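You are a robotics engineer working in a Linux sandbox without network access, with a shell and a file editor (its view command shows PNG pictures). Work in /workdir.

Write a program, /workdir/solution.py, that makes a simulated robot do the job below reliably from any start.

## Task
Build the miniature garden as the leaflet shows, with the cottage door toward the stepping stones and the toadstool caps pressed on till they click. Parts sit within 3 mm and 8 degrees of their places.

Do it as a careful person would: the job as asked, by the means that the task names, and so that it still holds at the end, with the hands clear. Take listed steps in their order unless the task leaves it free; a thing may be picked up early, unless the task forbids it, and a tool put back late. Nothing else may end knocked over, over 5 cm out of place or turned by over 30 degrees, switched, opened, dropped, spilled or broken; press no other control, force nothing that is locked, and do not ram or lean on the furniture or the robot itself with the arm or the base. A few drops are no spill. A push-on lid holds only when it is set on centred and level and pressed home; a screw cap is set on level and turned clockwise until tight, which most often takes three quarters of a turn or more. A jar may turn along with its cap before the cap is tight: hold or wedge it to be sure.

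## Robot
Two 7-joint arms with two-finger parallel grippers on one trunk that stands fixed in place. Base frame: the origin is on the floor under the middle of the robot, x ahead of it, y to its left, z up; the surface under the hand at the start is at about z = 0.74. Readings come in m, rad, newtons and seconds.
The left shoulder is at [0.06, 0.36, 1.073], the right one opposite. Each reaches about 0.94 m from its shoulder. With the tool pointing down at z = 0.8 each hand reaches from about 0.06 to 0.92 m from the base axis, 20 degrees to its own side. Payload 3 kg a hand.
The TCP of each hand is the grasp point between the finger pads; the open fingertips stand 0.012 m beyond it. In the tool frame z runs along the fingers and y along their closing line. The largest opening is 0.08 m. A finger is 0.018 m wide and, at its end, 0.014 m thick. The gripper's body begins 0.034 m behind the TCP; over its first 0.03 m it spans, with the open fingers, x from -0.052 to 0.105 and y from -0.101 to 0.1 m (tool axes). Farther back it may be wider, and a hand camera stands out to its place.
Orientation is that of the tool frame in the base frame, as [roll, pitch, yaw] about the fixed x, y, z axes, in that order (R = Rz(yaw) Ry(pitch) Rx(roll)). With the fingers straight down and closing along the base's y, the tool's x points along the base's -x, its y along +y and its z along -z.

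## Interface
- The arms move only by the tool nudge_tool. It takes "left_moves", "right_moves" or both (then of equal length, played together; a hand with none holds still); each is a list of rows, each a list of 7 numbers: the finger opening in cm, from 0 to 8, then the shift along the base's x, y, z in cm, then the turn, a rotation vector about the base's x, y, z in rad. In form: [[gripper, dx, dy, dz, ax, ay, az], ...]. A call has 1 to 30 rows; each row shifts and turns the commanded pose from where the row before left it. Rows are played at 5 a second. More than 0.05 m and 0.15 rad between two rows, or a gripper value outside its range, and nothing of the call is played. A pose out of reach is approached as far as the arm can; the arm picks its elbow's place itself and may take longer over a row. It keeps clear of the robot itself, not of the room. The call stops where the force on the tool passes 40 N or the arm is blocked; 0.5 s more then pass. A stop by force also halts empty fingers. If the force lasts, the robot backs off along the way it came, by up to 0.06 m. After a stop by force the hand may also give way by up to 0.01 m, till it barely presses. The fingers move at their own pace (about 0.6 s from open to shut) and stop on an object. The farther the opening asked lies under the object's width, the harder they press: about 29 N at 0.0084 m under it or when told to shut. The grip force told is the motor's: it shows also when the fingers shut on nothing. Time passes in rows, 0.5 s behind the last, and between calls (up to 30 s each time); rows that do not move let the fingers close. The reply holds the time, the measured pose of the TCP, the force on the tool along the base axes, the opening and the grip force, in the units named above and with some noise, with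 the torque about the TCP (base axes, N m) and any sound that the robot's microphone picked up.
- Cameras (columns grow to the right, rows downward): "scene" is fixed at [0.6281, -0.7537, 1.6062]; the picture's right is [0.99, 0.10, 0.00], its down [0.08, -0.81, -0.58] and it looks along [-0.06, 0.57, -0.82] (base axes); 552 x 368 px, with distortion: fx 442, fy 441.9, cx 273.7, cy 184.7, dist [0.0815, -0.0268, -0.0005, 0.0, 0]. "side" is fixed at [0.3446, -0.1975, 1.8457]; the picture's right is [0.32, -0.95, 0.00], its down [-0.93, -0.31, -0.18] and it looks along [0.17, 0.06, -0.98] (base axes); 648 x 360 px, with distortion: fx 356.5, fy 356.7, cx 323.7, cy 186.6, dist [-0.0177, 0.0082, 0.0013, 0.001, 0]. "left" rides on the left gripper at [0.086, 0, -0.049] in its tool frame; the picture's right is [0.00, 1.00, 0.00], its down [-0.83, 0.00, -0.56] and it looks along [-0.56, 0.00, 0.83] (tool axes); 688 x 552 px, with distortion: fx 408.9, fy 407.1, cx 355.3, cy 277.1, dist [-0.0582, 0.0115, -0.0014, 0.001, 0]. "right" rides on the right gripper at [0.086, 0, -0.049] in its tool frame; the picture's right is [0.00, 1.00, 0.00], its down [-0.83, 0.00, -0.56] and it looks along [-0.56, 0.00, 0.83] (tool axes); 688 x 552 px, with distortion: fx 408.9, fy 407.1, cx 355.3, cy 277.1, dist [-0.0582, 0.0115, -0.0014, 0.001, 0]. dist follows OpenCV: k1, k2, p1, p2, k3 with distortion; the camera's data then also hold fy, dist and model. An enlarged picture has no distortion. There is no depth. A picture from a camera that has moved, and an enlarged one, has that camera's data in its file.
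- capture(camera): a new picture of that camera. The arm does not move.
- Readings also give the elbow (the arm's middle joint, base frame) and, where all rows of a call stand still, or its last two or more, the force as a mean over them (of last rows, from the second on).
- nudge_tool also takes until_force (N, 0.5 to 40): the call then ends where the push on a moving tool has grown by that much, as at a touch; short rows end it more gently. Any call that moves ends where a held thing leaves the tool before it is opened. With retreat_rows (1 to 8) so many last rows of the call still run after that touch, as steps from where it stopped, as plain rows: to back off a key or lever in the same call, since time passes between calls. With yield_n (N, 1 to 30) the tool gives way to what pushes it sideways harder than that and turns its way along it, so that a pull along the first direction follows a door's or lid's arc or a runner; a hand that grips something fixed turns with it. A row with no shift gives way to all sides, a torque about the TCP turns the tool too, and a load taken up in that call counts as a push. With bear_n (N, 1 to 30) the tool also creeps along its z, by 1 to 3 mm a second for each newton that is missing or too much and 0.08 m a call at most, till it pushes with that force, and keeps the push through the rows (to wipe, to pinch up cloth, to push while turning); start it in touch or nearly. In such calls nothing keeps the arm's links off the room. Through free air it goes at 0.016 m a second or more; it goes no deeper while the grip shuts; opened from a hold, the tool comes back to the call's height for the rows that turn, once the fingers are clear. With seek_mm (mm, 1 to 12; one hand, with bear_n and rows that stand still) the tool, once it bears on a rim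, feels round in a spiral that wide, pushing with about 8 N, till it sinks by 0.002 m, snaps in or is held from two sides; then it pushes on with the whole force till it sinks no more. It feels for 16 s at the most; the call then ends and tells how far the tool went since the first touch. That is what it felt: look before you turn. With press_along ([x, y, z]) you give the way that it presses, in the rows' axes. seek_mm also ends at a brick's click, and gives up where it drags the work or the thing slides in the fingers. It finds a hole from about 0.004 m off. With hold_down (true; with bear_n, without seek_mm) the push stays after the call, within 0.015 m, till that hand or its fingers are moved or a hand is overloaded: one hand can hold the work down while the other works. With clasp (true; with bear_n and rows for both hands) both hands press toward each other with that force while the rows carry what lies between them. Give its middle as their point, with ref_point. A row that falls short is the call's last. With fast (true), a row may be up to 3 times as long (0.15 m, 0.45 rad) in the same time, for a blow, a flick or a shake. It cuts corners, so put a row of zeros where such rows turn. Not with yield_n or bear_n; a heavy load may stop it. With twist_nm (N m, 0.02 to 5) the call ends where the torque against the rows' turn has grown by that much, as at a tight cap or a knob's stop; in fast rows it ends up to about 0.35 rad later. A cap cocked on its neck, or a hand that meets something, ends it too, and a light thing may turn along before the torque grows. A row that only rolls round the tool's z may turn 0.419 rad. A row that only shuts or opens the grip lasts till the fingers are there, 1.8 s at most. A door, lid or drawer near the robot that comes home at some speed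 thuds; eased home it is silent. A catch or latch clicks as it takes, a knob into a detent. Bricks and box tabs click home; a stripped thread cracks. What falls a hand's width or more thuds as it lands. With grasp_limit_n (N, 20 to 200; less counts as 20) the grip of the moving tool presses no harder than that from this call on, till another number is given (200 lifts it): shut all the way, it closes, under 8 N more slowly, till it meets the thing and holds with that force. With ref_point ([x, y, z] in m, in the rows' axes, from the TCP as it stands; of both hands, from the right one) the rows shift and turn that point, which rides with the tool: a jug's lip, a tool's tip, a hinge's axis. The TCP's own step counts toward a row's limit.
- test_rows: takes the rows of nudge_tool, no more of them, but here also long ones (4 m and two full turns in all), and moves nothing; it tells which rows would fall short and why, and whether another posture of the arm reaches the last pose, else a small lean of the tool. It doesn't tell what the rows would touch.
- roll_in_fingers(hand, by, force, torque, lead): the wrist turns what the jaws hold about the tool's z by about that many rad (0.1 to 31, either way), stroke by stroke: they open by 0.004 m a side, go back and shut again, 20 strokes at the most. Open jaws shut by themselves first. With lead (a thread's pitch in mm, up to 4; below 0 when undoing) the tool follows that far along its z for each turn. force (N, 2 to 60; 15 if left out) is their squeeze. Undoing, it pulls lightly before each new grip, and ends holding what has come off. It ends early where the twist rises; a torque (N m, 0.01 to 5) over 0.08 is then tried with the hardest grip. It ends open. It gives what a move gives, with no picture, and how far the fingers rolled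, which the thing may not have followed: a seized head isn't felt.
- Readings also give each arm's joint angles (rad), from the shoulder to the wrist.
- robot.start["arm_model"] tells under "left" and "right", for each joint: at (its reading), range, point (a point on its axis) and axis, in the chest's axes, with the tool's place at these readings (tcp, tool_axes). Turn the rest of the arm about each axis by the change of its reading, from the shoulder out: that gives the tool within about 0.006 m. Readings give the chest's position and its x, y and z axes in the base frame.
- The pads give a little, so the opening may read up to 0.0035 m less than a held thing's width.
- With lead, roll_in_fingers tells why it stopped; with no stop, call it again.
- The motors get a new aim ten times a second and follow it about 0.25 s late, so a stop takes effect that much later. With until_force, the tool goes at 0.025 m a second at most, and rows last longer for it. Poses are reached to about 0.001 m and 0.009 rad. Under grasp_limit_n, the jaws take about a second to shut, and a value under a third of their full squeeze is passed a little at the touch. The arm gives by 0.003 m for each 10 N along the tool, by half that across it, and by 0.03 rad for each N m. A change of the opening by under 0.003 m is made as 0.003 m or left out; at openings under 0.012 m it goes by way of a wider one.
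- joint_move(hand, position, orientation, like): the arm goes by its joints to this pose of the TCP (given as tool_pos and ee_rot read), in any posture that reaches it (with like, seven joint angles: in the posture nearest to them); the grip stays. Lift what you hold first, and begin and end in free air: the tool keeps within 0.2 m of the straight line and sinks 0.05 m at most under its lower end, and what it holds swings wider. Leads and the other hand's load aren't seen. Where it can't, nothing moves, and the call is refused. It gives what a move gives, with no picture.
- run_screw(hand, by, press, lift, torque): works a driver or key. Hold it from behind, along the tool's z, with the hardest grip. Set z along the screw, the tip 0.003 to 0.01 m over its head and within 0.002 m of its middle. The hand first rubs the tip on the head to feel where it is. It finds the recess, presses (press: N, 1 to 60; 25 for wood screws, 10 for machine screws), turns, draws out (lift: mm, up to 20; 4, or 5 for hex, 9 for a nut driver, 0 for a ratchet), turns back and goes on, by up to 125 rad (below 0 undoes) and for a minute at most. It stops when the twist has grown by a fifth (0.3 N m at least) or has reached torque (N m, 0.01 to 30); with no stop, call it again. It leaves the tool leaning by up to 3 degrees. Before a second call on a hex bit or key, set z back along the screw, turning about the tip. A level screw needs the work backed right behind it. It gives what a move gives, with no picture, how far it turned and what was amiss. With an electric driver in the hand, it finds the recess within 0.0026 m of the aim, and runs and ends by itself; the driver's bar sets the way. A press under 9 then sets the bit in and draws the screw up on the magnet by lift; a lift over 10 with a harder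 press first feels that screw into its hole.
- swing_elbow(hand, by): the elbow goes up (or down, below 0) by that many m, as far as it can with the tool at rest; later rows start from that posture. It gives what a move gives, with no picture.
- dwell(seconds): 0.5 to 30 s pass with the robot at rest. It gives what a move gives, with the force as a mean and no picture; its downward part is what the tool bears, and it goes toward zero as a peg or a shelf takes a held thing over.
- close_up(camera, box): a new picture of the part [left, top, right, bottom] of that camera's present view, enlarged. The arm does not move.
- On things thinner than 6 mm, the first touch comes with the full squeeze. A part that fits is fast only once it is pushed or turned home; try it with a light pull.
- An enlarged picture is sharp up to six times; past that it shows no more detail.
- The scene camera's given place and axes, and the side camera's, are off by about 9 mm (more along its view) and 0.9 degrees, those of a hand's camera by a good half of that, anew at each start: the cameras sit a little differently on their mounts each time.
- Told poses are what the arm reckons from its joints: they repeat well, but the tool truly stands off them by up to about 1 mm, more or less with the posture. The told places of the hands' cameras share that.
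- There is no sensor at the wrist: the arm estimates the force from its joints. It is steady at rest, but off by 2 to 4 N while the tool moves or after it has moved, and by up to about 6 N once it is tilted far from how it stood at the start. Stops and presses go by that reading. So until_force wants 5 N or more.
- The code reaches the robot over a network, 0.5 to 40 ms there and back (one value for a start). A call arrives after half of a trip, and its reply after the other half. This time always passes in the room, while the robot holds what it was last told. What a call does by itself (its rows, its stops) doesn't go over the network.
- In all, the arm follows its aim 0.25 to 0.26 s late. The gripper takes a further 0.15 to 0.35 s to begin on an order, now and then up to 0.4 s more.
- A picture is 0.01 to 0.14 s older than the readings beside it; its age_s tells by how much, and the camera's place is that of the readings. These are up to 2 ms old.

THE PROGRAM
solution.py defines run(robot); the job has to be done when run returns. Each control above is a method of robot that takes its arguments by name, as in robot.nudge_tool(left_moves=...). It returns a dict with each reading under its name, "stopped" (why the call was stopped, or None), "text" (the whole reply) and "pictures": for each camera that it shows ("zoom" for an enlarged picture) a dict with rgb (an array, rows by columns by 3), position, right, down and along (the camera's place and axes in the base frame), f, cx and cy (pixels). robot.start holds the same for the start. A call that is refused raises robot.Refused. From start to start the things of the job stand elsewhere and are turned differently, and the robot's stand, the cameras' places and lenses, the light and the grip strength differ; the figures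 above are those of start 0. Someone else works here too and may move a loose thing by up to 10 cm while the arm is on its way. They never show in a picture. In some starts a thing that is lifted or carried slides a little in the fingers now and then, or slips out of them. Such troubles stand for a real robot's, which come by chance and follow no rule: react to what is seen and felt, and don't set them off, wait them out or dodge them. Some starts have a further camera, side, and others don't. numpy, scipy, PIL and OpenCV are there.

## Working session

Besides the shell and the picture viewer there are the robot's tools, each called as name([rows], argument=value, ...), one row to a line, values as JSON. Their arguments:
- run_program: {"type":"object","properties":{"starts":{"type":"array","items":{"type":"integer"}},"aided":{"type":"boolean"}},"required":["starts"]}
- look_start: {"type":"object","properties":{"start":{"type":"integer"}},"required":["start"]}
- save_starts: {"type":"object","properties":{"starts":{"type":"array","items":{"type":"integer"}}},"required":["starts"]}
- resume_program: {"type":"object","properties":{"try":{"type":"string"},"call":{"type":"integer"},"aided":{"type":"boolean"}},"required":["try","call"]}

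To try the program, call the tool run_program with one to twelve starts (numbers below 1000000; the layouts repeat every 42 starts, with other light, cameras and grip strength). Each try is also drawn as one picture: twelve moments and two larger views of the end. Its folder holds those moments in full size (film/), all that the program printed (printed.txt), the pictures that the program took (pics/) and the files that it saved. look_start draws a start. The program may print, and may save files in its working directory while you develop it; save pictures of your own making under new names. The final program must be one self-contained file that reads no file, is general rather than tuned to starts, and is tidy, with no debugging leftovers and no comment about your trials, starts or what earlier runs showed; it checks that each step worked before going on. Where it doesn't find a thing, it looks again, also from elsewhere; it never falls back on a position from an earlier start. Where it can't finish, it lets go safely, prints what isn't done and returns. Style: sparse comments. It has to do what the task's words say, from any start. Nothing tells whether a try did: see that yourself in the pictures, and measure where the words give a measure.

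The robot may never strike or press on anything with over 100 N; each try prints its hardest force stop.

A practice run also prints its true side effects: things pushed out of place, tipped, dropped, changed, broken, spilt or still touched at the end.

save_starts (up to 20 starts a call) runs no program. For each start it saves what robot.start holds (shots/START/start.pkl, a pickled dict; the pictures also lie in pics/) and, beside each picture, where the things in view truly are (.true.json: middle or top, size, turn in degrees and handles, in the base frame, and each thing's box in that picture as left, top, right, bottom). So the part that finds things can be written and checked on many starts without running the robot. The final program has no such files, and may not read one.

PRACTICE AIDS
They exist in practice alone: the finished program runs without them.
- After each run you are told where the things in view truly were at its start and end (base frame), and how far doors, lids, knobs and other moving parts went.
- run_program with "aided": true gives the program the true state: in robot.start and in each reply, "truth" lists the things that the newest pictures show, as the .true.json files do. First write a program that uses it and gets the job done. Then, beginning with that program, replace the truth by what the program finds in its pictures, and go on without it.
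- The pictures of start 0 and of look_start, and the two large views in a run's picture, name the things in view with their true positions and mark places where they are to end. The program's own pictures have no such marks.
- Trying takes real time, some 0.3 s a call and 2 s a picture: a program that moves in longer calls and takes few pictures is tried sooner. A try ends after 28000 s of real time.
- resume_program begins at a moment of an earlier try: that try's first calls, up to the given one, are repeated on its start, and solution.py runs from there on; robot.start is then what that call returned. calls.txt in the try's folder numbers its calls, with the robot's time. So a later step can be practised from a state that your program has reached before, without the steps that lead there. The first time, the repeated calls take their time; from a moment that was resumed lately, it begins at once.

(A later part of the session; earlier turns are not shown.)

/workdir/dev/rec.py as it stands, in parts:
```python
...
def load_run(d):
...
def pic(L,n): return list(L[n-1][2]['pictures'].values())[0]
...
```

```bash
cd /workdir; ls runs/016_start52; cat runs/016_start52/printed.txt; cut -c1-220 runs/016_start52/notes.txt | tail -70
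```

```text
calls.txt
dbg_042_refit.jpg
dbg_047_held.jpg
dbg_049_base.jpg
dbg_050_held.jpg
dbg_056_refit.jpg
dbg_063_refit.jpg
dbg_068_held.jpg
dbg_070_base.jpg
dbg_071_held.jpg
dbg_077_refit.jpg
dbg_081_refit.jpg
dbg_087_held.jpg
dbg_089_refit.jpg
dbg_091_held.jpg
dbg_097_refit.jpg
dbg_099_refit.jpg
dbg_104_held.jpg
dbg_106_refit.jpg
dbg_107_held.jpg
dbg_113_refit.jpg
dbg_115_refit.jpg
dbg_120_held.jpg
dbg_122_refit.jpg
dbg_123_held.jpg
dbg_129_refit.jpg
dbg_131_refit.jpg
dbg_137_held.jpg
dbg_139_refit.jpg
dbg_141_held.jpg
dbg_147_refit.jpg
dbg_149_refit.jpg
dbg_154_held.jpg
dbg_156_base.jpg
dbg_157_held.jpg
dbg_163_refit.jpg
dbg_165_refit.jpg
dbg_170_held.jpg
dbg_173_base.jpg
dbg_174_held.jpg
dbg_180_refit.jpg
dbg_184_refit.jpg
dbg_189_held.jpg
dbg_192_base.jpg
dbg_193_held.jpg
dbg_197_base.jpg
dbg_198_held.jpg
dbg_202_base.jpg
dbg_203_held.jpg
dbg_207_base.jpg
dbg_208_held.jpg
dbg_214_refit.jpg
dbg_217_refit.jpg
dbg_222_held.jpg
dbg_224_base.jpg
dbg_225_held.jpg
dbg_231_refit.jpg
dbg_233_refit.jpg
dbg_239_held.jpg
dbg_244_base.jpg
dbg_246_held.jpg
dbg_249_held.jpg
dbg_251_base.jpg
dbg_253_held.jpg
dbg_259_refit.jpg
dbg_264_base.jpg
dbg_264_refit.jpg
dbg_270_base.jpg
dbg_272_refit.jpg
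dbg_277_held.jpg
dbg_281_base.jpg
dbg_282_held.jpg
dbg_286_base.jpg
dbg_287_held.jpg
dbg_293_refit.jpg
dbg_295_refit.jpg
dbg_300_held.jpg
dbg_305_refit.jpg
dbg_306_held.jpg
dbg_316_refit.jpg
dbg_328_refit.jpg
dbg_333_held.jpg
dbg_335_refit.jpg
dbg_336_held.jpg
dbg_344_refit.jpg
dbg_350_base.jpg
dbg_350_refit.jpg
dbg_354_base.jpg
dbg_354_refit.jpg
dbg_358_base.jpg
dbg_358_refit.jpg
dbg_363_refit.jpg
dbg_369_held.jpg
dbg_371_refit.jpg
dbg_373_held.jpg
dbg_384_refit.jpg
dbg_401_base.jpg
dbg_401_refit.jpg
dbg_405_base.jpg
dbg_405_refit.jpg
dbg_411_base.jpg
dbg_411_refit.jpg
film
film.png
log.pkl
notes.txt
pics
printed.txt
solution.py
world.pkl
Trying again: the toadstool stem is not seen in the hand.
A toadstool cap was pressed on, but no click was heard.
The toadstool cap does not sit well.
A toadstool cap was pressed on, but no click was heard.
The garden is built.
VERDICT ['toadstool stem [ 5.  2. 94.]', 'toadstool cap [12. 24. 40.]'] 2 [1.39 0.   1.  ]
real time 1578 cpu 183
369 held [ 0.05  0.5  -0.54] [-0.01  0.04 -0.06] tilt 1.76 0.83
371 refit toadstool stem [445.14 106.54 750.  ] [0.05 0.37 0.05] [ 0.  0. -0.] 0.57
373 held [-0.2   0.23 -0.36] [ 0.06 -0.17 -0.05] tilt 0.42 0.85
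374 hover [ 1.07 -0.11  8.37] [ 1.2 -0.7 -0.9]
375 down [ 0.72  0.54 -3.83] [ 1.9 -2.1  4. ] 
376 press [ 1.15  1.4  -4.44] [ 0.  -2.5 13.1] 
377 press [ 0.35  1.4  -5.04] [-1.6 -2.8 19.8] 
378 press [ 0.65  1.   -5.04] [-1.8 -1.7 23.2] 
379 press [ 0.75  1.4  -5.14] [-1.3 -2.1 25. ] 
380 press [ 0.85  1.2  -5.24] [-2.  -1.1 27.8] 
384 refit toadstool cap [444.64 106.47 777.82] [-0.5  -0.07 -0.18] [0.14 0.02 0.  ] 0.63
388 press [ 0.66 -0.01 -8.01] [ 0.8 -1.   0.7] 
389 press [ 0.66  0.69 -8.51] [ 1.1 -1.5  8.7] 
390 press [ 0.76  1.39 -8.71] [ 1.1 -3.3 17.5] 
391 press [ 0.66  1.89 -9.11] [-0.3 -2.5 26.1] 
392 press [  0.46   4.19 -10.01] [ 1.9  6.1 25.3] 
393 press [ 0.36  3.69 -9.61] [ 1.7 10.4 26. ] 
394 press [ 0.26  3.49 -9.61] [ 1.2 13.  30.9] 
401 lawn [513.  43. 740.] -55.0 0.63
401 base [ 0.24 -0.12 -0.06] -0.02 0.68
401 refit fir top [491.11 144.73 803.57] [-0.06 -0.06 -0.14] [ 0.1   0.01 -0.14] 0.82
401 refit chimney [530.97  82.21 809.23] [-0.12 -0.07 -0.29] [ 0.09  0.2  -0.12] 0.86
401 refit lamp post [558.64 -53.53 749.1 ] [ 0.01 -0.4  -0.24] [-0.25  0.23 -0.47] 0.76
401 refit footbridge [500.72  -9.14 749.92] [-0.35  0.01  0.69] [0.24 0.49 0.09] 0.61
401 refit picket fence [406.15  73.37 749.67] [0.19 0.02 0.06] [-0.07 -0.09  0.04] 0.75
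401 refit picket fence [620.62   8.08 750.11] [ 0.27  0.16 -0.17] [ 0.5  -0.16 -0.1 ] 0.79
401 refit toadstool cap [445.83 107.11 777.61] [ 0.93  0.74 -0.15] [-0.04  0.08 -0.  ] 0.38
405 base [-0.09  0.03  0.04] 0.0 0.7
405 refit toadstool cap [442.98 104.84 773.94] [-1.83 -1.56 -3.85] [-0.4 -0.1  0. ] 0.46
405 refit toadstool cap [444.24 105.27 777.31] [-0.57 -1.13 -0.48] [-0.15 -0.54 -0.  ] 0.37
405 refit toadstool cap [443.07 106.5  778.86] [-1.74 -0.69  0.99] [-0.13 -0.14 -0.  ] 0.38
405 refit toadstool cap [444.31 106.41 777.6 ] [-0.5  -0.78 -0.27] [ 2.17 -0.21 -0.  ] 0.38
405 refit toadstool cap [441.67 105.07 778.04] [-2.45 -1.73  0.17] [-0.14 -0.12 -0.  ] 0.41
405 refit toadstool cap [443.42 105.86 777.72] [-0.71 -0.94 -0.15] [ 1.7 -3.5  0. ] 0.39
405 refit toadstool cap [441.77 104.69 777.94] [-2.36 -1.31  0.07] [ 0.24  0.1  -0.  ] 0.45
405 refit toadstool cap [443.36 104.94 777.26] [-0.76 -1.06 -0.61] [ 1.32 -1.05 -0.  ] 0.41
405 refit toadstool cap [442.76 104.6  775.66] [-2.05 -1.01 -2.21] [ 0.03 -0.04  0.  ] 0.41
405 refit toadstool cap [444.76 105.75 777.82] [-0.06  0.15 -0.05] [0.33 0.17 0.  ] 0.38
405 refit toadstool cap [444.52 104.16 771.88] [-0.99 -1.84 -5.99] [-0.13  0.08 -0.  ] 0.42
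405 refit toadstool cap [444.65 105.41 777.29] [-0.86 -0.59 -0.58] [ 2.1  -1.47 -0.  ] 0.36
405 refit toadstool cap [443.5  105.79 778.37] [-2.   -1.01  0.5 ] [-0.21  0.13  0.  ] 0.42
405 refit toadstool cap [444.67 105.96 777.41] [-0.83 -0.84 -0.46] [ 0.06 -0.56 -0.  ] 0.38
405 refit toadstool cap [443.08 106.82 776.29] [-1.73 -1.07 -1.79] [ 0.08 -0.15 -0.  ] 0.39
405 refit toadstool cap [444.28 106.84 777.77] [-0.53 -1.04 -0.31] [ 2.03 -0.94 -0.  ] 0.39
405 refit toadstool cap [442.08 106.24 776.36] [-2.   -1.44 -1.71] [ 0.01 -0.09 -0.  ] 0.39
405 refit toadstool cap [443.22 107.18 778.1 ] [-0.85 -0.51  0.02] [ 1.73 -1.92 -0.  ] 0.38
405 refit toadstool cap [441.33 105.67 776.26] [-2.2  -1.47 -1.81] [-0.27 -0.41 -0.  ] 0.37
405 refit toadstool cap [443.24 106.01 777.98] [-0.29 -1.13 -0.1 ] [ 3.12  1.74 -0.  ] 0.38
405 refit toadstool cap [441.24 105.03 777.95] [-2.09 -1.37 -0.13] [-0.29 -0.22  0.  ] 0.42
405 refit toadstool cap [442.34 105.24 777.77] [-0.99 -1.16 -0.3 ] [-0.71 -0.7  -0.  ] 0.35
405 refit toadstool cap [441.76 104.58 775.38] [-1.77 -1.08 -2.7 ] [-0.14  0.01  0.  ] 0.43
405 refit toadstool cap [442.82 104.77 777.01] [-0.71 -0.89 -1.07] [ 3.71 -1.58 -0.  ] 0.38
405 refit toadstool cap [442.53 103.9  774.21] [-1.55 -1.22 -3.87] [ 0.39  0.23 -0.  ] 0.45
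405 refit toadstool cap [443.5  104.3  778.38] [-0.57 -0.81  0.31] [ 0.05 -3.45  0.  ] 0.4
405 refit toadstool cap [442.7  103.24 775.28] [-2.11 -1.67 -2.8 ] [-0.15 -0.11  0.  ] 0.37
405 refit toadstool cap [444.19 103.81 778.05] [-0.62 -1.1  -0.03] [ 0.28 -0.06  0.  ] 0.4
405 refit toadstool cap [443.67 103.2  777.88] [-1.89 -1.91 -0.2 ] [-0.06 -0.3   0.  ] 0.43
405 refit toadstool cap [445.18 103.96 777.32] [-0.38 -1.15 -0.75] [ 0.5  -0.12  0.  ] 0.37
405 refit toadstool cap [444.72 104.23 775.41] [-1.37 -1.42 -2.66] [-0.16 -0.03  0.  ] 0.41
405 refit toadstool cap [445.28 104.39 777.54] [-0.81 -1.26 -0.53] [-0.3  -0.01  0.  ] 0.39
405 refit toadstool cap [444.45 105.55 776.45] [-1.85 -0.85 -1.63] [ 0.1   0.05 -0.  ] 0.43
405 refit toadstool cap [445.64 105.89 777.92] [-0.65 -0.51 -0.15] [ 0.69 -1.18  0.  ] 0.39
405 refit toadstool cap [444.37 105.5  773.73] [-1.73 -1.64 -4.35] [-0.03 -0.07 -0.  ] 0.41
405 refit toadstool cap [445.42 106.28 777.44] [-0.68 -0.86 -0.64] [ 1.93 -2.38  0.  ] 0.35
405 refit toadstool cap [443.88 106.62 775.7 ] [-1.68 -1.06 -2.37] [ 0.15 -0.01  0.  ] 0.38
405 refit toadstool cap [445.07 106.65 777.54] [-0.49 -1.03 -0.53] [ 1.13 -1.32 -0.  ] 0.35
411 lawn [513.  43. 740.] -55.0 0.67
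411 base [ 0.23 -0.3   0.12] 0.05 0.73
411 sighting toadstool cap [444.78 102.75 772.07] 59.45 88.95 0.98
411 refit toadstool cap [564.9    8.66 777.75] [-0.22  0.18 -0.44] [-0.32 -0.21  0.  ] 0.87
```

```bash
cd /workdir; grep -n "STEP" runs/016_start52/notes.txt; awk '$1>=228 && $1<=345' runs/016_start52/notes.txt | cut -c1-200 | head -110; sed -n 230,266p runs/016_start52/calls.txt | cut -c1-200
```

```text
49:40 STEP 0 fir trunk
60:56 STEP 1 cottage
73:77 STEP 2 lower fir tier
85:97 STEP 3 cottage roof
96:113 STEP 4 fir top
107:129 STEP 5 chimney
118:147 STEP 6 lamp post
128:163 STEP 7 footbridge
139:180 STEP 8 picket fence
165:214 STEP 9 picket fence
176:231 STEP 10 toadstool stem
185:247 STEP 10 toadstool stem
258:270 STEP 11 toadstool stem
275:293 STEP 12 toadstool cap
295:325 STEP 13 toadstool cap
324:358 STEP 12 toadstool cap
231 refit picket fence [620.55   8.11 750.42] [ 0.18 -0.46  0.28] [0.13 0.14 0.01] 0.91
231 STEP 10 toadstool stem
231 chosen 1.42 ('right', array([ 803.97, -243.89,  739.45]), (17, 18.5, -20, 0, 0))
233 refit toadstool stem [ 804.26 -243.64  739.42] [ 0.29  0.25 -0.03] [-0. -0.  0.] 0.95
236 grip 15.0 17 [ 1.3 -0.6 -2. ] [0.53 0.72 0.36]
239 held [-20.76   0.58  14.63] [ -0.22 -32.95  -0.2 ] tilt 32.95 0.68
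241 swing [ 0.22  0.61  0.66  2.08 -0.97  0.56 -1.84] [ 0.89  0.48 -0.01  2.14 -0.34  0.35 -2.25]
244 base [-0.15 -0.55 -0.34] 0.04 0.71
246 held [ 0.93 -0.22 -0.1 ] [0.28 0.42 0.18] tilt 0.69 0.64
246 MISHAP the toadstool stem is not seen in the hand
247 STEP 10 toadstool stem
249 held [ 0.93 -0.21 -0.07] [0.31 0.72 0.17] tilt 0.82 0.67
251 base [ 0.13 -0.11 -0.13] -0.02 0.72
253 held [ 0.34  0.16 -0.2 ] [-0.01 -0.53 -0.02] tilt 0.5 0.68
254 hover [ 0.58 -0.76 10.31] [ 0.9 -1.   0.1]
255 down [-0.09 -0.36 -4.59] [ 0.4 -0.5  0.1] 
259 refit toadstool stem [444.27 106.11 749.95] [-0.72 -0.12  0.28] [ 0.78 -0.34 -0.  ] 0.53
264 base [-0.    0.49  0.26] -0.12 0.7
264 refit toadstool stem [448.61 107.21 745.58] [ 3.62  0.48 -4.35] [-0.41  0.65 -0.  ] 0.47
264 refit toadstool stem [445.57 106.07 750.31] [ 0.58 -0.66  0.38] [-4.6  1.5  0. ] 0.44
264 refit toadstool stem [447.55 107.46 756.15] [ 2.56 -0.06  6.14] [-0.42  1.14  0.  ] 0.42
264 refit toadstool stem [444.93 108.19 749.41] [-0.05  0.67 -0.6 ] [-4.63  4.4   0.  ] 0.4
264 refit toadstool stem [444.42 107.76 748.68] [ 0.12  0.64 -1.33] [0.04 0.11 0.  ] 0.41
264 refit toadstool stem [444.03 107.86 749.72] [-0.27  0.74 -0.29] [-0.48  4.14  0.  ] 0.41
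264 refit toadstool stem [444.84 105.57 747.68] [ 0.54 -0.76 -2.33] [-0.15  0.71 -0.  ] 0.44
264 refit toadstool stem [444.46 105.63 749.31] [ 0.16 -0.7  -0.7 ] [-1.37  3.12  0.  ] 0.43
264 refit toadstool stem [447.59 104.93 753.52] [ 2.61 -1.    3.51] [-0.26 -0.19  0.  ] 0.5
264 refit toadstool stem [444.85 106.28 749.94] [-0.14  0.35 -0.07] [ 1.85  1.09 -0.  ] 0.41
264 refit toadstool stem [448.14 106.66 753.8 ] [2.47 0.33 3.79] [ 0.11  0.45 -0.  ] 0.42
264 refit toadstool stem [445.78 105.46 750.43] [ 0.1  -0.87  0.42] [1.07 0.35 0.  ] 0.42
264 refit toadstool stem [446.02 106.92 748.95] [ 0.35 -0.2  -1.06] [-0.15  0.14 -0.  ] 0.38
264 refit toadstool stem [445.79 107.03 750.39] [ 0.11 -0.09  0.38] [4.11 1.46 0.  ] 0.4
264 refit toadstool stem [444.45 108.1  751.02] [-0.54 -0.11  0.81] [0.17 0.37 0.  ] 0.39
264 refit toadstool stem [445.09 109.13 750.53] [0.1  0.92 0.31] [-2.24  1.75  0.  ] 0.41
264 refit toadstool stem [444.01 107.97 750.76] [-0.24 -0.04  0.54] [ 0.14 -0.11 -0.  ] 0.37
264 refit toadstool stem [445.02 108.34 750.87] [0.78 0.33 0.65] [-1.9   0.79  0.  ] 0.44
264 refit toadstool stem [442.91 107.7  754.25] [-0.79  0.23  4.03] [-0.39 -0.95 -0.  ] 0.44
264 refit toadstool stem [443.65 108.31 750.15] [-0.05  0.85 -0.07] [-3.33 -2.5   0.  ] 0.4
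264 refit toadstool stem [440.74 107.22 745.73] [-2.76  0.49 -4.48] [ 0.13 -0.93 -0.  ] 0.43
264 refit toadstool stem [443.21 107.07 751.2 ] [-0.29  0.34  0.98] [ 1.17  0.99 -0.  ] 0.43
264 refit toadstool stem [443.38 105.14 750.72] [-0.32 -0.84  0.51] [-0.28  0.03  0.  ] 0.4
264 refit toadstool stem [444.07 105.51 750.07] [ 0.37 -0.47 -0.14] [ 1.95  1.48 -0.  ] 0.43
264 refit toadstool stem [444.98 104.35 755.65] [ 0.73 -1.09  5.43] [ 0.02  0.6  -0.  ] 0.46
264 refit toadstool stem [444.71 103.04 750.65] [ 0.47 -2.4   0.44] [0.19 0.57 0.  ] 0.41
264 refit toadstool stem [447.61 103.01 750.92] [ 2.62 -2.24  0.7 ] [1.51 0.04 0.  ] 0.43
264 refit toadstool stem [445.73 104.72 750.45] [ 0.74 -0.53  0.23] [ 4.42  3.61 -0.  ] 0.42
264 refit toadstool stem [445.36 105.87 750.25] [-0.37  0.42  0.04] [ 0.41  0.96 -0.  ] 0.44
264 refit toadstool stem [445.05 106.12 750.18] [-0.68  0.68 -0.03] [ 1.35  1.68 -0.  ] 0.41
264 refit toadstool stem [446.8  106.28 753.49] [0.53 0.29 3.28] [ 0.32 -0.81  0.  ] 0.45
264 refit toadstool stem [446.09 104.8  750.76] [-0.18 -1.19  0.55] [ 2.15 -0.96  0.  ] 0.41
264 refit toadstool stem [446.66 106.01 751.35] [ 0.19 -0.72  1.14] [-0.39  0.1  -0.  ] 0.37
264 refit toadstool stem [446.79 105.78 750.77] [ 0.32 -0.95  0.56] [-1.23 -0.13 -0.  ] 0.38
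264 refit toadstool stem [446.32 108.65 750.47] [0.05 1.18 0.25] [-0.03 -0.23 -0.  ] 0.35
264 refit toadstool stem [446.49 108.41 750.71] [0.22 0.94 0.5 ] [-0.7  -0.13 -0.  ] 0.36
264 refit toadstool stem [445.81 108.3  749.94] [ 0.08  0.28 -0.27] [0.06 0.03 0.  ] 0.38
264 refit toadstool stem [446.3  108.69 750.42] [0.57 0.68 0.2 ] [-3.42  2.5   0.  ] 0.41
270 lawn [513.  43. 740.] -55.0 0.71
270 base [ 0.19 -0.14  0.05] -0.01 0.74
270 sighting toadstool stem [278.37 126.   747.86] 59.33 87.74 0.94
270 sighting toadstool stem [279.21 123.89 747.91] 56.24 87.7 0.94
270 sighting toadstool stem [278.37  70.66 740.03] -5.0 0.0 0.91
270 sighting toadstool stem [660.69 558.95 750.2 ] -159.77 99.63 0.88
270 sighting toadstool stem [661.34 557.72 750.05] 156.28 100.31 0.9
270 sighting toadstool stem [684.98 611.38 749.97] -146.89 99.33 0.86
270 sighting toadstool stem [280.6  246.57 747.82] 52.19 87.76 0.85
270 sighting toadstool stem [281.08 150.59 750.79] 54.49 100.27 0.82
270 sighting toadstool stem [283.79  19.77 750.99] -128.38 100.07 0.91
270 sighting toadstool stem [690.   635.29 747.69] 40.69 87.74 0.9
270 sighting toadstool stem [661.45 556.25 750.26] 161.54 100.18 0.89
270 sighting toadstool stem [281.51 -14.9  748.24] -137.78 87.45 0.76
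270 sighting toadstool stem [278.86 101.01 750.87] -135.55 100.12 0.86
270 sighting toadstool stem [280.6  246.57 747.82] 52.19 87.76 0.85
270 sighting toadstool stem [661.96 554.07 750.64] 23.36 100.84 0.88
270 sighting toadstool stem [674.99 562.75 747.95] 77.52 88.16 0.83
270 sighting toadstool stem [666.83 562.69 750.9 ] 19.05 100.15 0.84
270 sighting toadstool stem [283.73  59.02 750.6 ] 48.22 99.63 0.91
270 sighting toadstool stem [648.87 518.78 775.23] -143.27 179.58 0.81
270 sighting toadstool stem [279.92 132.66 750.59] -137.15 100.05 0.85
270 sighting toadstool stem [474.49  25.75 756.95] -0.0 0.0 0.8
270 sighting toadstool stem [531.29  72.54 768.08] -19.77 100.38 0.88
270 sighting toadstool stem [473.61  42.15 764.11] -172.18 86.76 0.76
270 sighting toadstool stem [482.44  48.41 764.83] 24.29 87.39 0.78
270 sighting toadstool stem [474.3   25.64 756.92] 0.0 0.0 0.84
270 STEP 11 toadstool stem
270 chosen 0.64 ('right', array([686.61,  98.78, 739.66]), (17, 18.5, -10, 0, 0))
272 refit toadstool stem [687.    99.29 739.55] [ 0.4   0.51 -0.11] [-0. -0. -0.] 0.94
275 grip 15.0 17 [ 0.6 -2.3 -0.9] [-0.44 -0.52  0.49]
277 held [ 0.22  0.31 -0.52] [ 0.03 -0.66 -0.03] tilt 0.66 0.9
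278 swing [ 0.16  0.61  0.44  2.02 -0.29  0.46 -0.57] [ 0.61  0.56  0.01  2.03  0.24  0.45 -0.93]
281 base [-0.33  0.38  0.13] -0.03 0.66
282 held [ 0.36 -0.32  0.11] [ 0.17  0.17 -0.06] tilt 0.29 0.92
283 hover [0.61 0.22 9.56] [ 0.9 -1.5 -1. ]
284 stopped stopped in row 6 (right hand): the force on the tool changed by as much as was asked; the commanded pose now lies on the row's line, as far along as the tool got [ 0.7 -0.9 -2.8] 15.0
284 down [0.2  0.17 5.56] [ 0.7 -0.9 -2.8] 
286 base [-0.09  0.23  0.07] -0.01 0.63
287 held [-0.38  0.46 -0.09] [ 0.03 -0.2  -0.01] tilt 0.31 0.93
288 hover [ 0.13  0.27 10.48] [-0.2 -0.8 -2.4]
289 stopped stopped in row 8 (right hand): the force on the tool changed by as much as was asked; the commanded pose now lies on the row's line, as far along as the tool got [-0.5  0.1 -1.2] 15.0
289 down [ 0.13 -0.03 -0.22] [-0.5  0.1 -1.2] 
293 refit toadstool stem [564.58   8.93 750.01] [ 0.24 -0.44 -0.16] [-0.13 -0.1   0.  ] 0.95
293 STEP 12 toadstool cap
293 chosen 0.24 ('right', array([ 740.32, -418.13,  739.94]), (32, 10.5, 0, 0, 0))
295 refit toadstool cap [ 740.77 -417.57  740.01] [0.45 0.57 0.07] [ 0. -0.  0.] 0.95
298 grip 30.8 32 [ 2.4 -0.2 -1.5] [ 0.94  0.48 -0.09]
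300 held [0.31 0.94 0.18] [ 0.02 -0.36  0.06] tilt 0.36 0.89
302 swing [ 0.27  0.62  0.64  1.98 -0.58  0.71 -2.  ] [ 0.89  0.51 -0.    2.01 -0.02  0.62 -2.36]
305 refit toadstool stem [444.8  106.44 750.22] [-0.03 -0.85  0.05] [ 0. -0.  0.] 0.54
306 held [0.07 0.05 0.21] [ 0.01  0.08 -0.03] tilt 0.19 0.87
307 hover [ 0.31 -1.04  9.12] [ 1.1 -1.  -0.9]
308 down [ 0.43 -0.04 -4.78] [ 0.3 -1.1 -1.4] 
230 461.1 s nudge_tool
231 461.1 s close_up
232 468.6 s nudge_tool
233 468.6 s close_up
234 470.2 s nudge_tool
235 472.4 s nudge_tool
236 474.3 s nudge_tool
237 477.8 s nudge_tool
238 477.8 s close_up
239 477.9 s close_up
240 487.7 s nudge_tool
241 489.1 s nudge_tool
242 490.2 s swing_elbow
243 491.1 s nudge_tool
244 491.1 s capture
245 491.3 s close_up
246 491.4 s close_up
247 495.4 s nudge_tool
248 495.4 s close_up
249 495.6 s close_up
250 498.8 s nudge_tool
251 498.9 s capture
252 499.0 s close_up
253 499.1 s close_up
254 504.0 s nudge_tool
255 506.1 s nudge_tool
256 507.1 s nudge_tool
257 509.0 s nudge_tool
258 512.5 s nudge_tool
259 512.5 s close_up
260 519.6 s nudge_tool
261 522.9 s nudge_tool
262 522.9 s capture
263 526.6 s nudge_tool
264 526.6 s capture
265 535.9 s nudge_tool
266 535.9 s capture
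```

```bash
cd /workdir; cat dev/rec.py | head -60; cd dev; python3 -c "
from rec import *
import cv2
fs=['233_refit','239_held','244_base','246_held','249_held','251_base','253_held','259_refit','264_base','264_refit','270_base','305_refit']
ims=[cv2.imread(f'../runs/016_start52/dbg_{f}.jpg') for f in fs]
print([i.shape for i in ims])
ims=[cv2.resize(i,(480,385)) for i in ims]
import numpy as np
for i,f in zip(ims,fs): cv2.putText(i,f,(5,20),0,0.7,(0,255,255),2)
cv2.imwrite('/tmp/m.png',np.vstack([np.hstack(ims[k:k+4]) for k in (0,4,8)]))
"
```

```text
import pickle,glob,os,numpy as np,cv2
from PIL import Image
from util import montage,truth,start
class Lazy(dict):
    def __getitem__(s,k):
        if k=='rgb': return np.array(Image.open(dict.__getitem__(s,'path')).convert('RGB'))
        return dict.__getitem__(s,k)
def load_run(d):
    d=d if d.startswith('/') else '/workdir/runs/'+d
    st,L=pickle.load(open(d+'/log.pkl','rb'))
    files=[f for f in sorted(glob.glob(d+'/pics/*.png'),key=lambda f:int(os.path.basename(f).split('_')[0])) if not os.path.basename(f).startswith('000')]
    k=0
    for n,a,r in L:
        for c in list(r['pictures']):
            assert files[k].endswith(c+'.png'),(files[k],c)
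            r['pictures'][c]=Lazy(r['pictures'][c],path=files[k]); k+=1
    return st,L
def pic(L,n): return list(L[n-1][2]['pictures'].values())[0]
im=lambda p:np.array(Image.open(p if p.startswith('/') else '/workdir/runs/'+p).convert('RGB'))
def src(g,names='a b c d e f g'):
    for n in names.split():
        for f in sorted(glob.glob(f'/workdir/src/{n}_*.py')): exec(compile(open(f).read(),f,'exec'),g)
    g.setdefault('note',lambda *a,**k:None); np.set_printoptions(precision=2,suppress=True,linewidth=200)
[(548, 688, 3), (548, 688, 3), (552, 688, 3), (548, 688, 3), (548, 688, 3), (552, 688, 3), (548, 688, 3), (548, 688, 3), (552, 688, 3), (552, 688, 3), (552, 688, 3), (548, 688, 3)]
```

View /tmp/m.png

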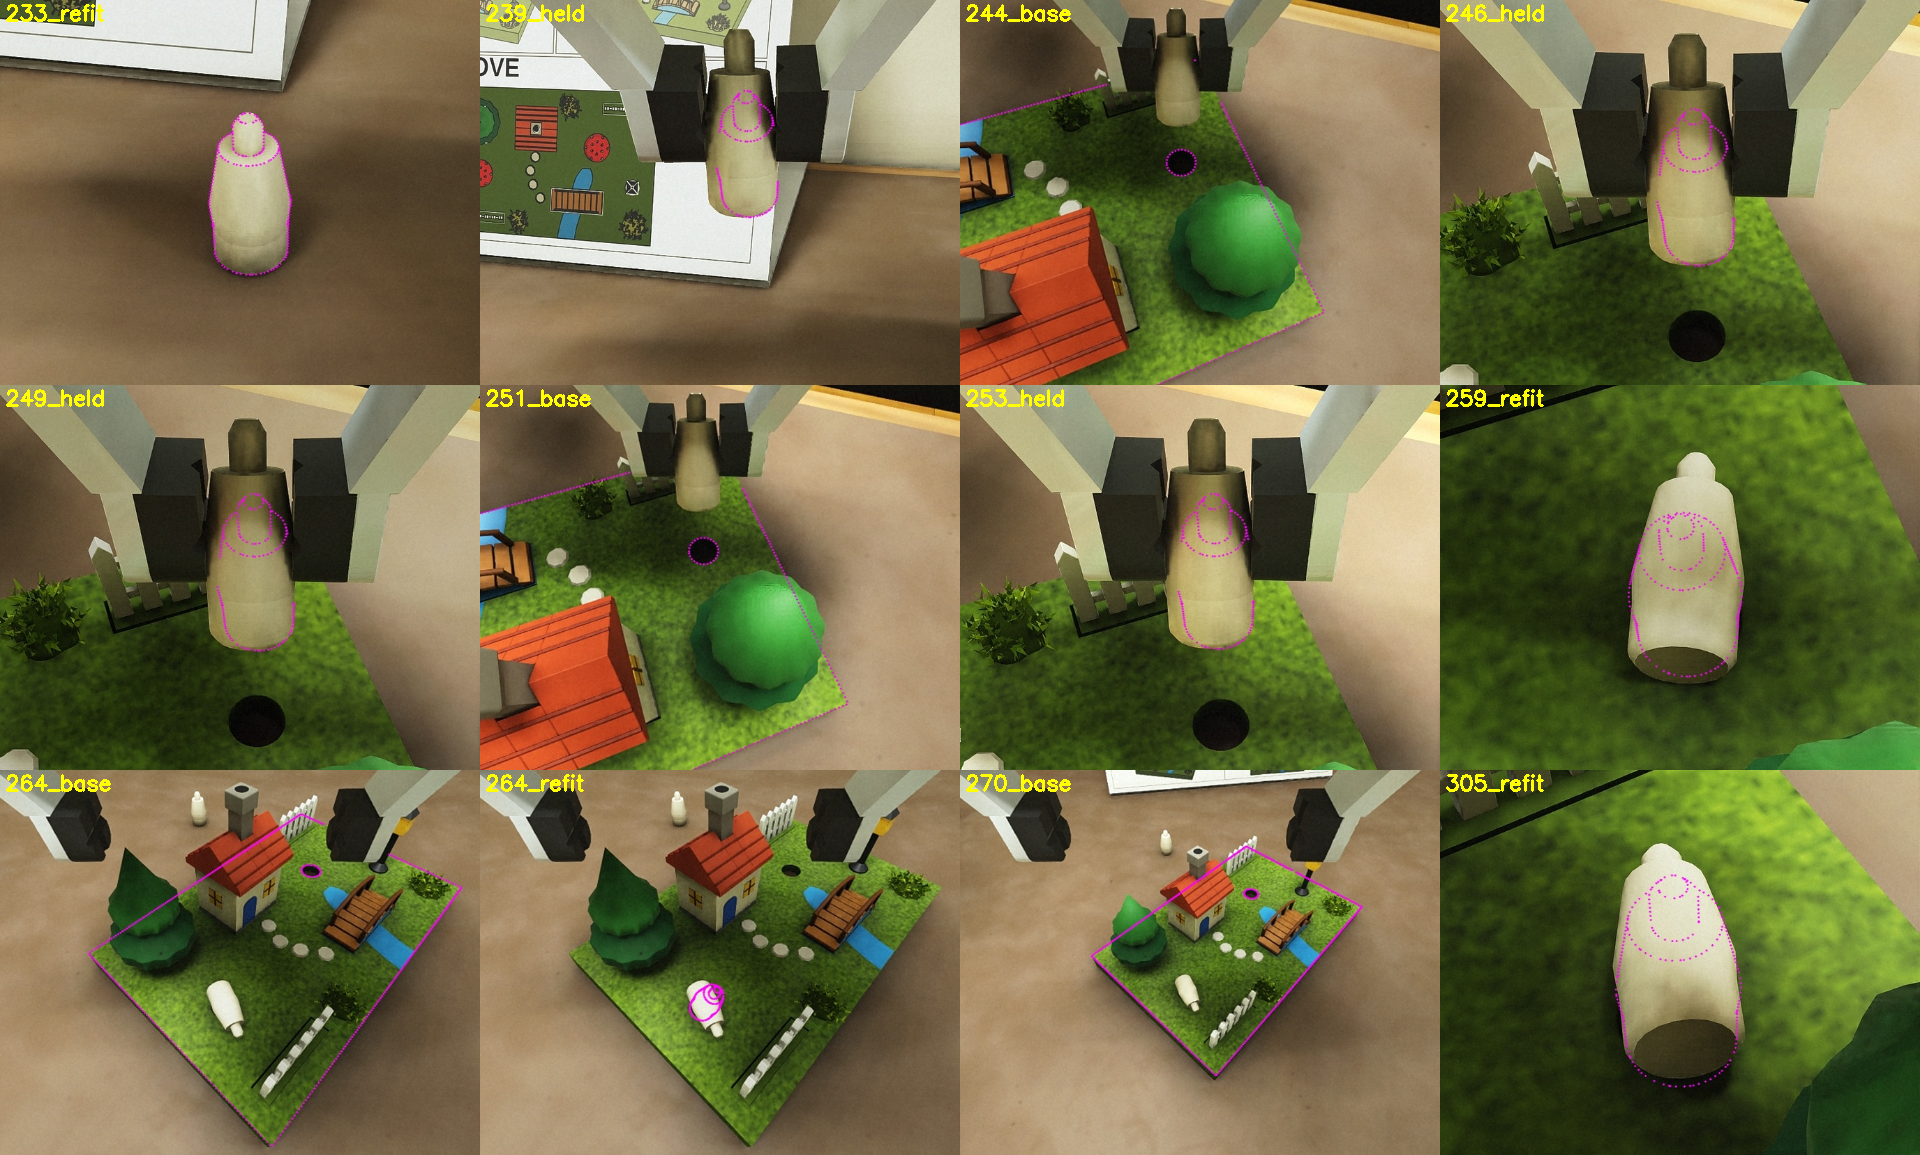

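```bash
cd /workdir/dev; cat replay.py; cat shim.py; python3 -c "
from rec import *
import cv2, numpy as np
st,L=load_run('016_start52')
ims=[pic(L,n)['rgb'][...,::-1].copy() for n in (238,239,277)]+[cv2.imread('../runs/016_start52/dbg_277_held.jpg')]
ims=[cv2.resize(i,(688,548)) for i in ims]
cv2.imwrite('/tmp/m.png',np.vstack([np.hstack(ims[:2]),np.hstack(ims[2:])]))
for n in (236,237,238,239,275,276,277):
    r=L[n-1][2]; print(n,L[n-1][0],r.get('right_tool_pos'),r.get('right_ee_rot'),r.get('right_opening'),[ (t['name'],t.get('middle'),t.get('turn'),t.get('tilt')) for t in r.get('truth',[]) if 'stem' in t['name']])
"
```

```text
# offline replay of a recorded survey
from rec import *
src(globals(),'a b c d e f g h')
import sys,time
def load_world(run):
    d=pickle.load(open(f'/workdir/runs/{run}/world.pkl','rb')); w=World(); K={k.name:k for k in KINDS}
    w.__dict__.update(d); w.parts=[Part(K[n],T) for n,T,s in d['parts']]
    if not isinstance(w.clutter,list): w.clutter=[]
    if w.mat.shape!=Ground.XY.shape[:2]: w.mat=np.pad(w.mat,((0,0),(0,Ground.XY.shape[1]-w.mat.shape[1])))
    return w
def job_of(run):
    st,L=load_run(run)
    class R: start=st
    j=Job(R); j.world=load_world(run)
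    for a in j.arms: a.aim=a.tool=a.rest
    return j
def resurvey(run,verbose=False):
    st,L=load_run(run); V={'right':[],'left':[]}
    for n,a,r in L:
        if n=='capture' and len(V[a['camera']])<9: V[a['camera']].append(r['pictures'][a['camera']])
        if len(V['left'])==9: break
    class R: start=st
    j=Job(R)
    def mk(arm,p):
        v=View(p); v.tool=v.told@inv(LENS); v.blockers=[(fingers_shape(80,5),v.tool)]; return v
    j.overlook=lambda arm,*a: [mk(arm,V[arm.side].pop(0)) for _ in range(4)]
    j.watch=lambda arm,*a: [mk(arm,V[arm.side].pop(0))] if V[arm.side] else []
    j.survey(); return j
if __name__=='__main__':
    for run in sys.argv[1:]:
        def note(*w,**k):
            if w[0] in('calibrated','leaflet'): print(*[round(float(x),2) if isinstance(x,(float,np.floating)) else x for x in w],end=' | ')
        t=time.time(); j=resurvey(run); w=j.world; s=int(run.split('start')[1])
        miss=[(t_['name'],t_['centre'][:2]) for t_ in truth(s) if any(t_['name']==k.name for k in KINDS) and not any(p.kind.name==t_['name'] and norm(p.T[:2,3]-np.array(t_['centre'][:2])*1000)<4 for p in w.parts)]
        print('\n  =>',run,len(w.parts),miss,[len(c) for c in w.clutter],round(time.time()-t))
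        pickle.dump({**vars(w),"parts":[(p.kind.name,p.T,p.step) for p in w.parts]},open(f'/workdir/runs/{run}/world.pkl','wb'))
def cached(run):
    V,d=pickle.load(open(f'/workdir/runs/{run}/sv.pkl','rb')); w=World(); w.__dict__.update(d); views=[]
    for rgb,valid,f,c,told,T in V:
        v=View.__new__(View); v.rgb,v.valid,v.f,v.centre,v.told,v.T=rgb,valid,f,c,told,T; v.size=np.array(rgb.shape[1::-1]); v.blockers=[(fingers_shape(80,1.0),told@inv(LENS))]; views.append(v)
    return w,views
def true_parts(s):
    K={k.name:k for k in KINDS}
    return [Part(K[t['name']],pose((*np.array(t['centre'][:2])*1000,740),yaw=rad(t['yaw']))) for t in truth(s) if t['name'] in K]
import re
def mounts(run):
    out={}; base0=None
    for l in open(f'/workdir/runs/{run}/notes.txt'):
        if ' calibrated ' in l:
            side=l.split()[2]; v=[np.array(x.split(),float) for x in re.findall(r'\[([^\]]*)\]',l)]
            off=np.r_[0,0,740-v[0][2]] if base0 is None else base0-v[0]
            if base0 is None: base0=v[0]+off
            out[side]=(pose(v[1],turn(v[2]/1000)),off)
    return out
def views_of(run,calls,L=None):
    L=L or load_run(run)[1]; M=mounts(run); V=[]
    for n in calls:
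        name,k,r=L[n-1]
        if name in('capture','close_up') and k['camera'] in M:
            v=View(pic(L,n),*M[k['camera']]); v.tool=v.told@inv(LENS); v.blockers=[(fingers_shape(next(x[2][k['camera']+'_opening'] for x in L[:n][::-1] if k['camera']+'_opening' in x[2])*1000,1.0),v.tool)]; V.append(v)
    return V
def world_at(run,step):
    w=load_world(run)
    for s in range(step):
        p=w.loose(STEPS[s][0])[0]; p.T=w.seat(s); p.step=s
    w.parts.remove(w.loose(STEPS[step][0])[-1]); return w
def draw(v,kind,T,pad=50,scale=3):
    c=v.project(carry(T,kind.shape.middle)); r=kind.shape.radius*v.f/norm(T[:3,3]-v.eye)*1.6
    k=150/r; M=np.array([[k,0,150-k*c[0]],[0,k,150-k*c[1]]]); i=cv2.warpAffine(v.rgb,M,(300,300),flags=cv2.INTER_CUBIC)
    for q in v.project(carry(T,kind.edges(carry(inv(T),v.eye))[0]))[::2]: cv2.circle(i,tuple((q*k+M[:,2]).round().astype(int).tolist()),1,(255,0,255),-1)
    return i[::-1,::-1]


# ---------------------------------------------------------------- development only
import time as _time, pickle as _pickle, traceback as _tb
np.set_printoptions(precision=2, suppress=True, linewidth=200)
_LOG, _N, _F = [], [0], []


def note(*words, views=(), part=None, edges=None, world=None):
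    if not _F:
        _F.append(open("notes.txt", "w"))
    print(_N[0], *[round(float(w), 2) if isinstance(w, (float, np.floating)) else w for w in words], file=_F[0], flush=True)
    if world is not None:
        _pickle.dump({**vars(world), "parts": [(p.kind.name, p.T, p.step) for p in world.parts]}, open("world.pkl", "wb"))
    for v in views[-1:]:
        fn, T = (part[0].edges, part[1]) if part else edges
        im = v.rgb.copy()
        pts = carry(T, fn(carry(inv(T), v.eye))[0])
        for q in v.project(pts[v.unhidden(pts)]):
            cv2.circle(im, (int(np.clip(q[0], -99, 999) * 8), int(np.clip(q[1], -99, 999) * 8)), 7, (255, 0, 255), -1, cv2.LINE_AA, 3)
        cv2.imwrite("dbg_%03d_%s.jpg" % (_N[0], str(words[0])), im[::-1, ::-1, ::-1])


class _Rec:
    def __init__(self, robot):
        self._r, self.start, self.Refused = robot, robot.start, robot.Refused

    def __getattr__(self, name):
        def call(**k):
            _N[0] += 1
            r = getattr(self._r, name)(**k)
            _LOG.append((name, k, {**r, "pictures": {c: {**p, "rgb": None} for c, p in r.get("pictures", {}).items()}}))
            return r
        return call


def _verdict(rec):
    th = rec.capture(camera="scene")["truth"]
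    th = th["things"] if isinstance(th, dict) else th
    P = lambda t: pose((t["centre"][0] * 1000, t["centre"][1] * 1000, t["foot_top_z"][0] * 1000), yaw=rad(t["yaw"]))
    base, bad, worst = [P(t) for t in th if t["name"] == "garden base"][0], [], np.zeros(3)
    for kind, seat, _ in STEPS:
        c = [(inv(base @ pose(seat)) @ P(t), t["tilt"]) for t in th if t["name"] == kind.name]
        if not c:
            bad.append(kind.name + " unseen")
            continue
        o, tilt = min(c, key=lambda o: norm(o[0][:3, 3]))
        e = np.array([norm(o[:2, 3]), abs(o[2, 3]), max(tilt, abs(deg(wrap(yaw_of(o), kind.period))) if kind.keyed else 0)])
        if (e > (3, 3, 8)).any():
            bad.append(f"{kind.name} {e.round()}")
        else:
            worst = np.maximum(worst, e)
    print("VERDICT", bad[:3] or "ok", len(bad), worst)


_run = run


def run(robot):
    t = _time.time()
    try:
        rec = _Rec(robot)
        _run(rec)
        if "truth" in robot.start:
            _verdict(rec)
    except Exception:
        print(_tb.format_exc()[-700:])
    finally:
        print("real time", round(_time.time() - t), "cpu", round(_time.process_time()))
        _pickle.dump((robot.start, _LOG), open("log.pkl", "wb"))
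236 nudge_tool [0.8037, -0.2435, 0.7637] [3.14, 0.345, -2.965] 0.015 [('toadstool stem', None, None, 0), ('toadstool stem', None, None, 0)]
237 nudge_tool [0.7935, -0.2464, 0.8339] [3.14, 0.345, -2.965] 0.015 [('toadstool stem', None, None, 0), ('toadstool stem', None, None, 0)]
238 close_up None None None [('toadstool stem', None, None, 0), ('toadstool stem', None, None, 0)]
239 close_up None None None [('toadstool stem', None, None, 0), ('toadstool stem', None, None, 0)]
275 nudge_tool [0.6861, 0.0981, 0.7631] [3.14, 0.173, -2.707] 0.015 [('toadstool stem', None, None, 0), ('toadstool stem', None, None, 92)]
276 nudge_tool [0.682, 0.0956, 0.8347] [3.14, 0.173, -2.707] 0.015 [('toadstool stem', None, None, 0), ('toadstool stem', None, None, 92)]
277 close_up None None None [('toadstool stem', None, None, 0), ('toadstool stem', None, None, 92)]
```

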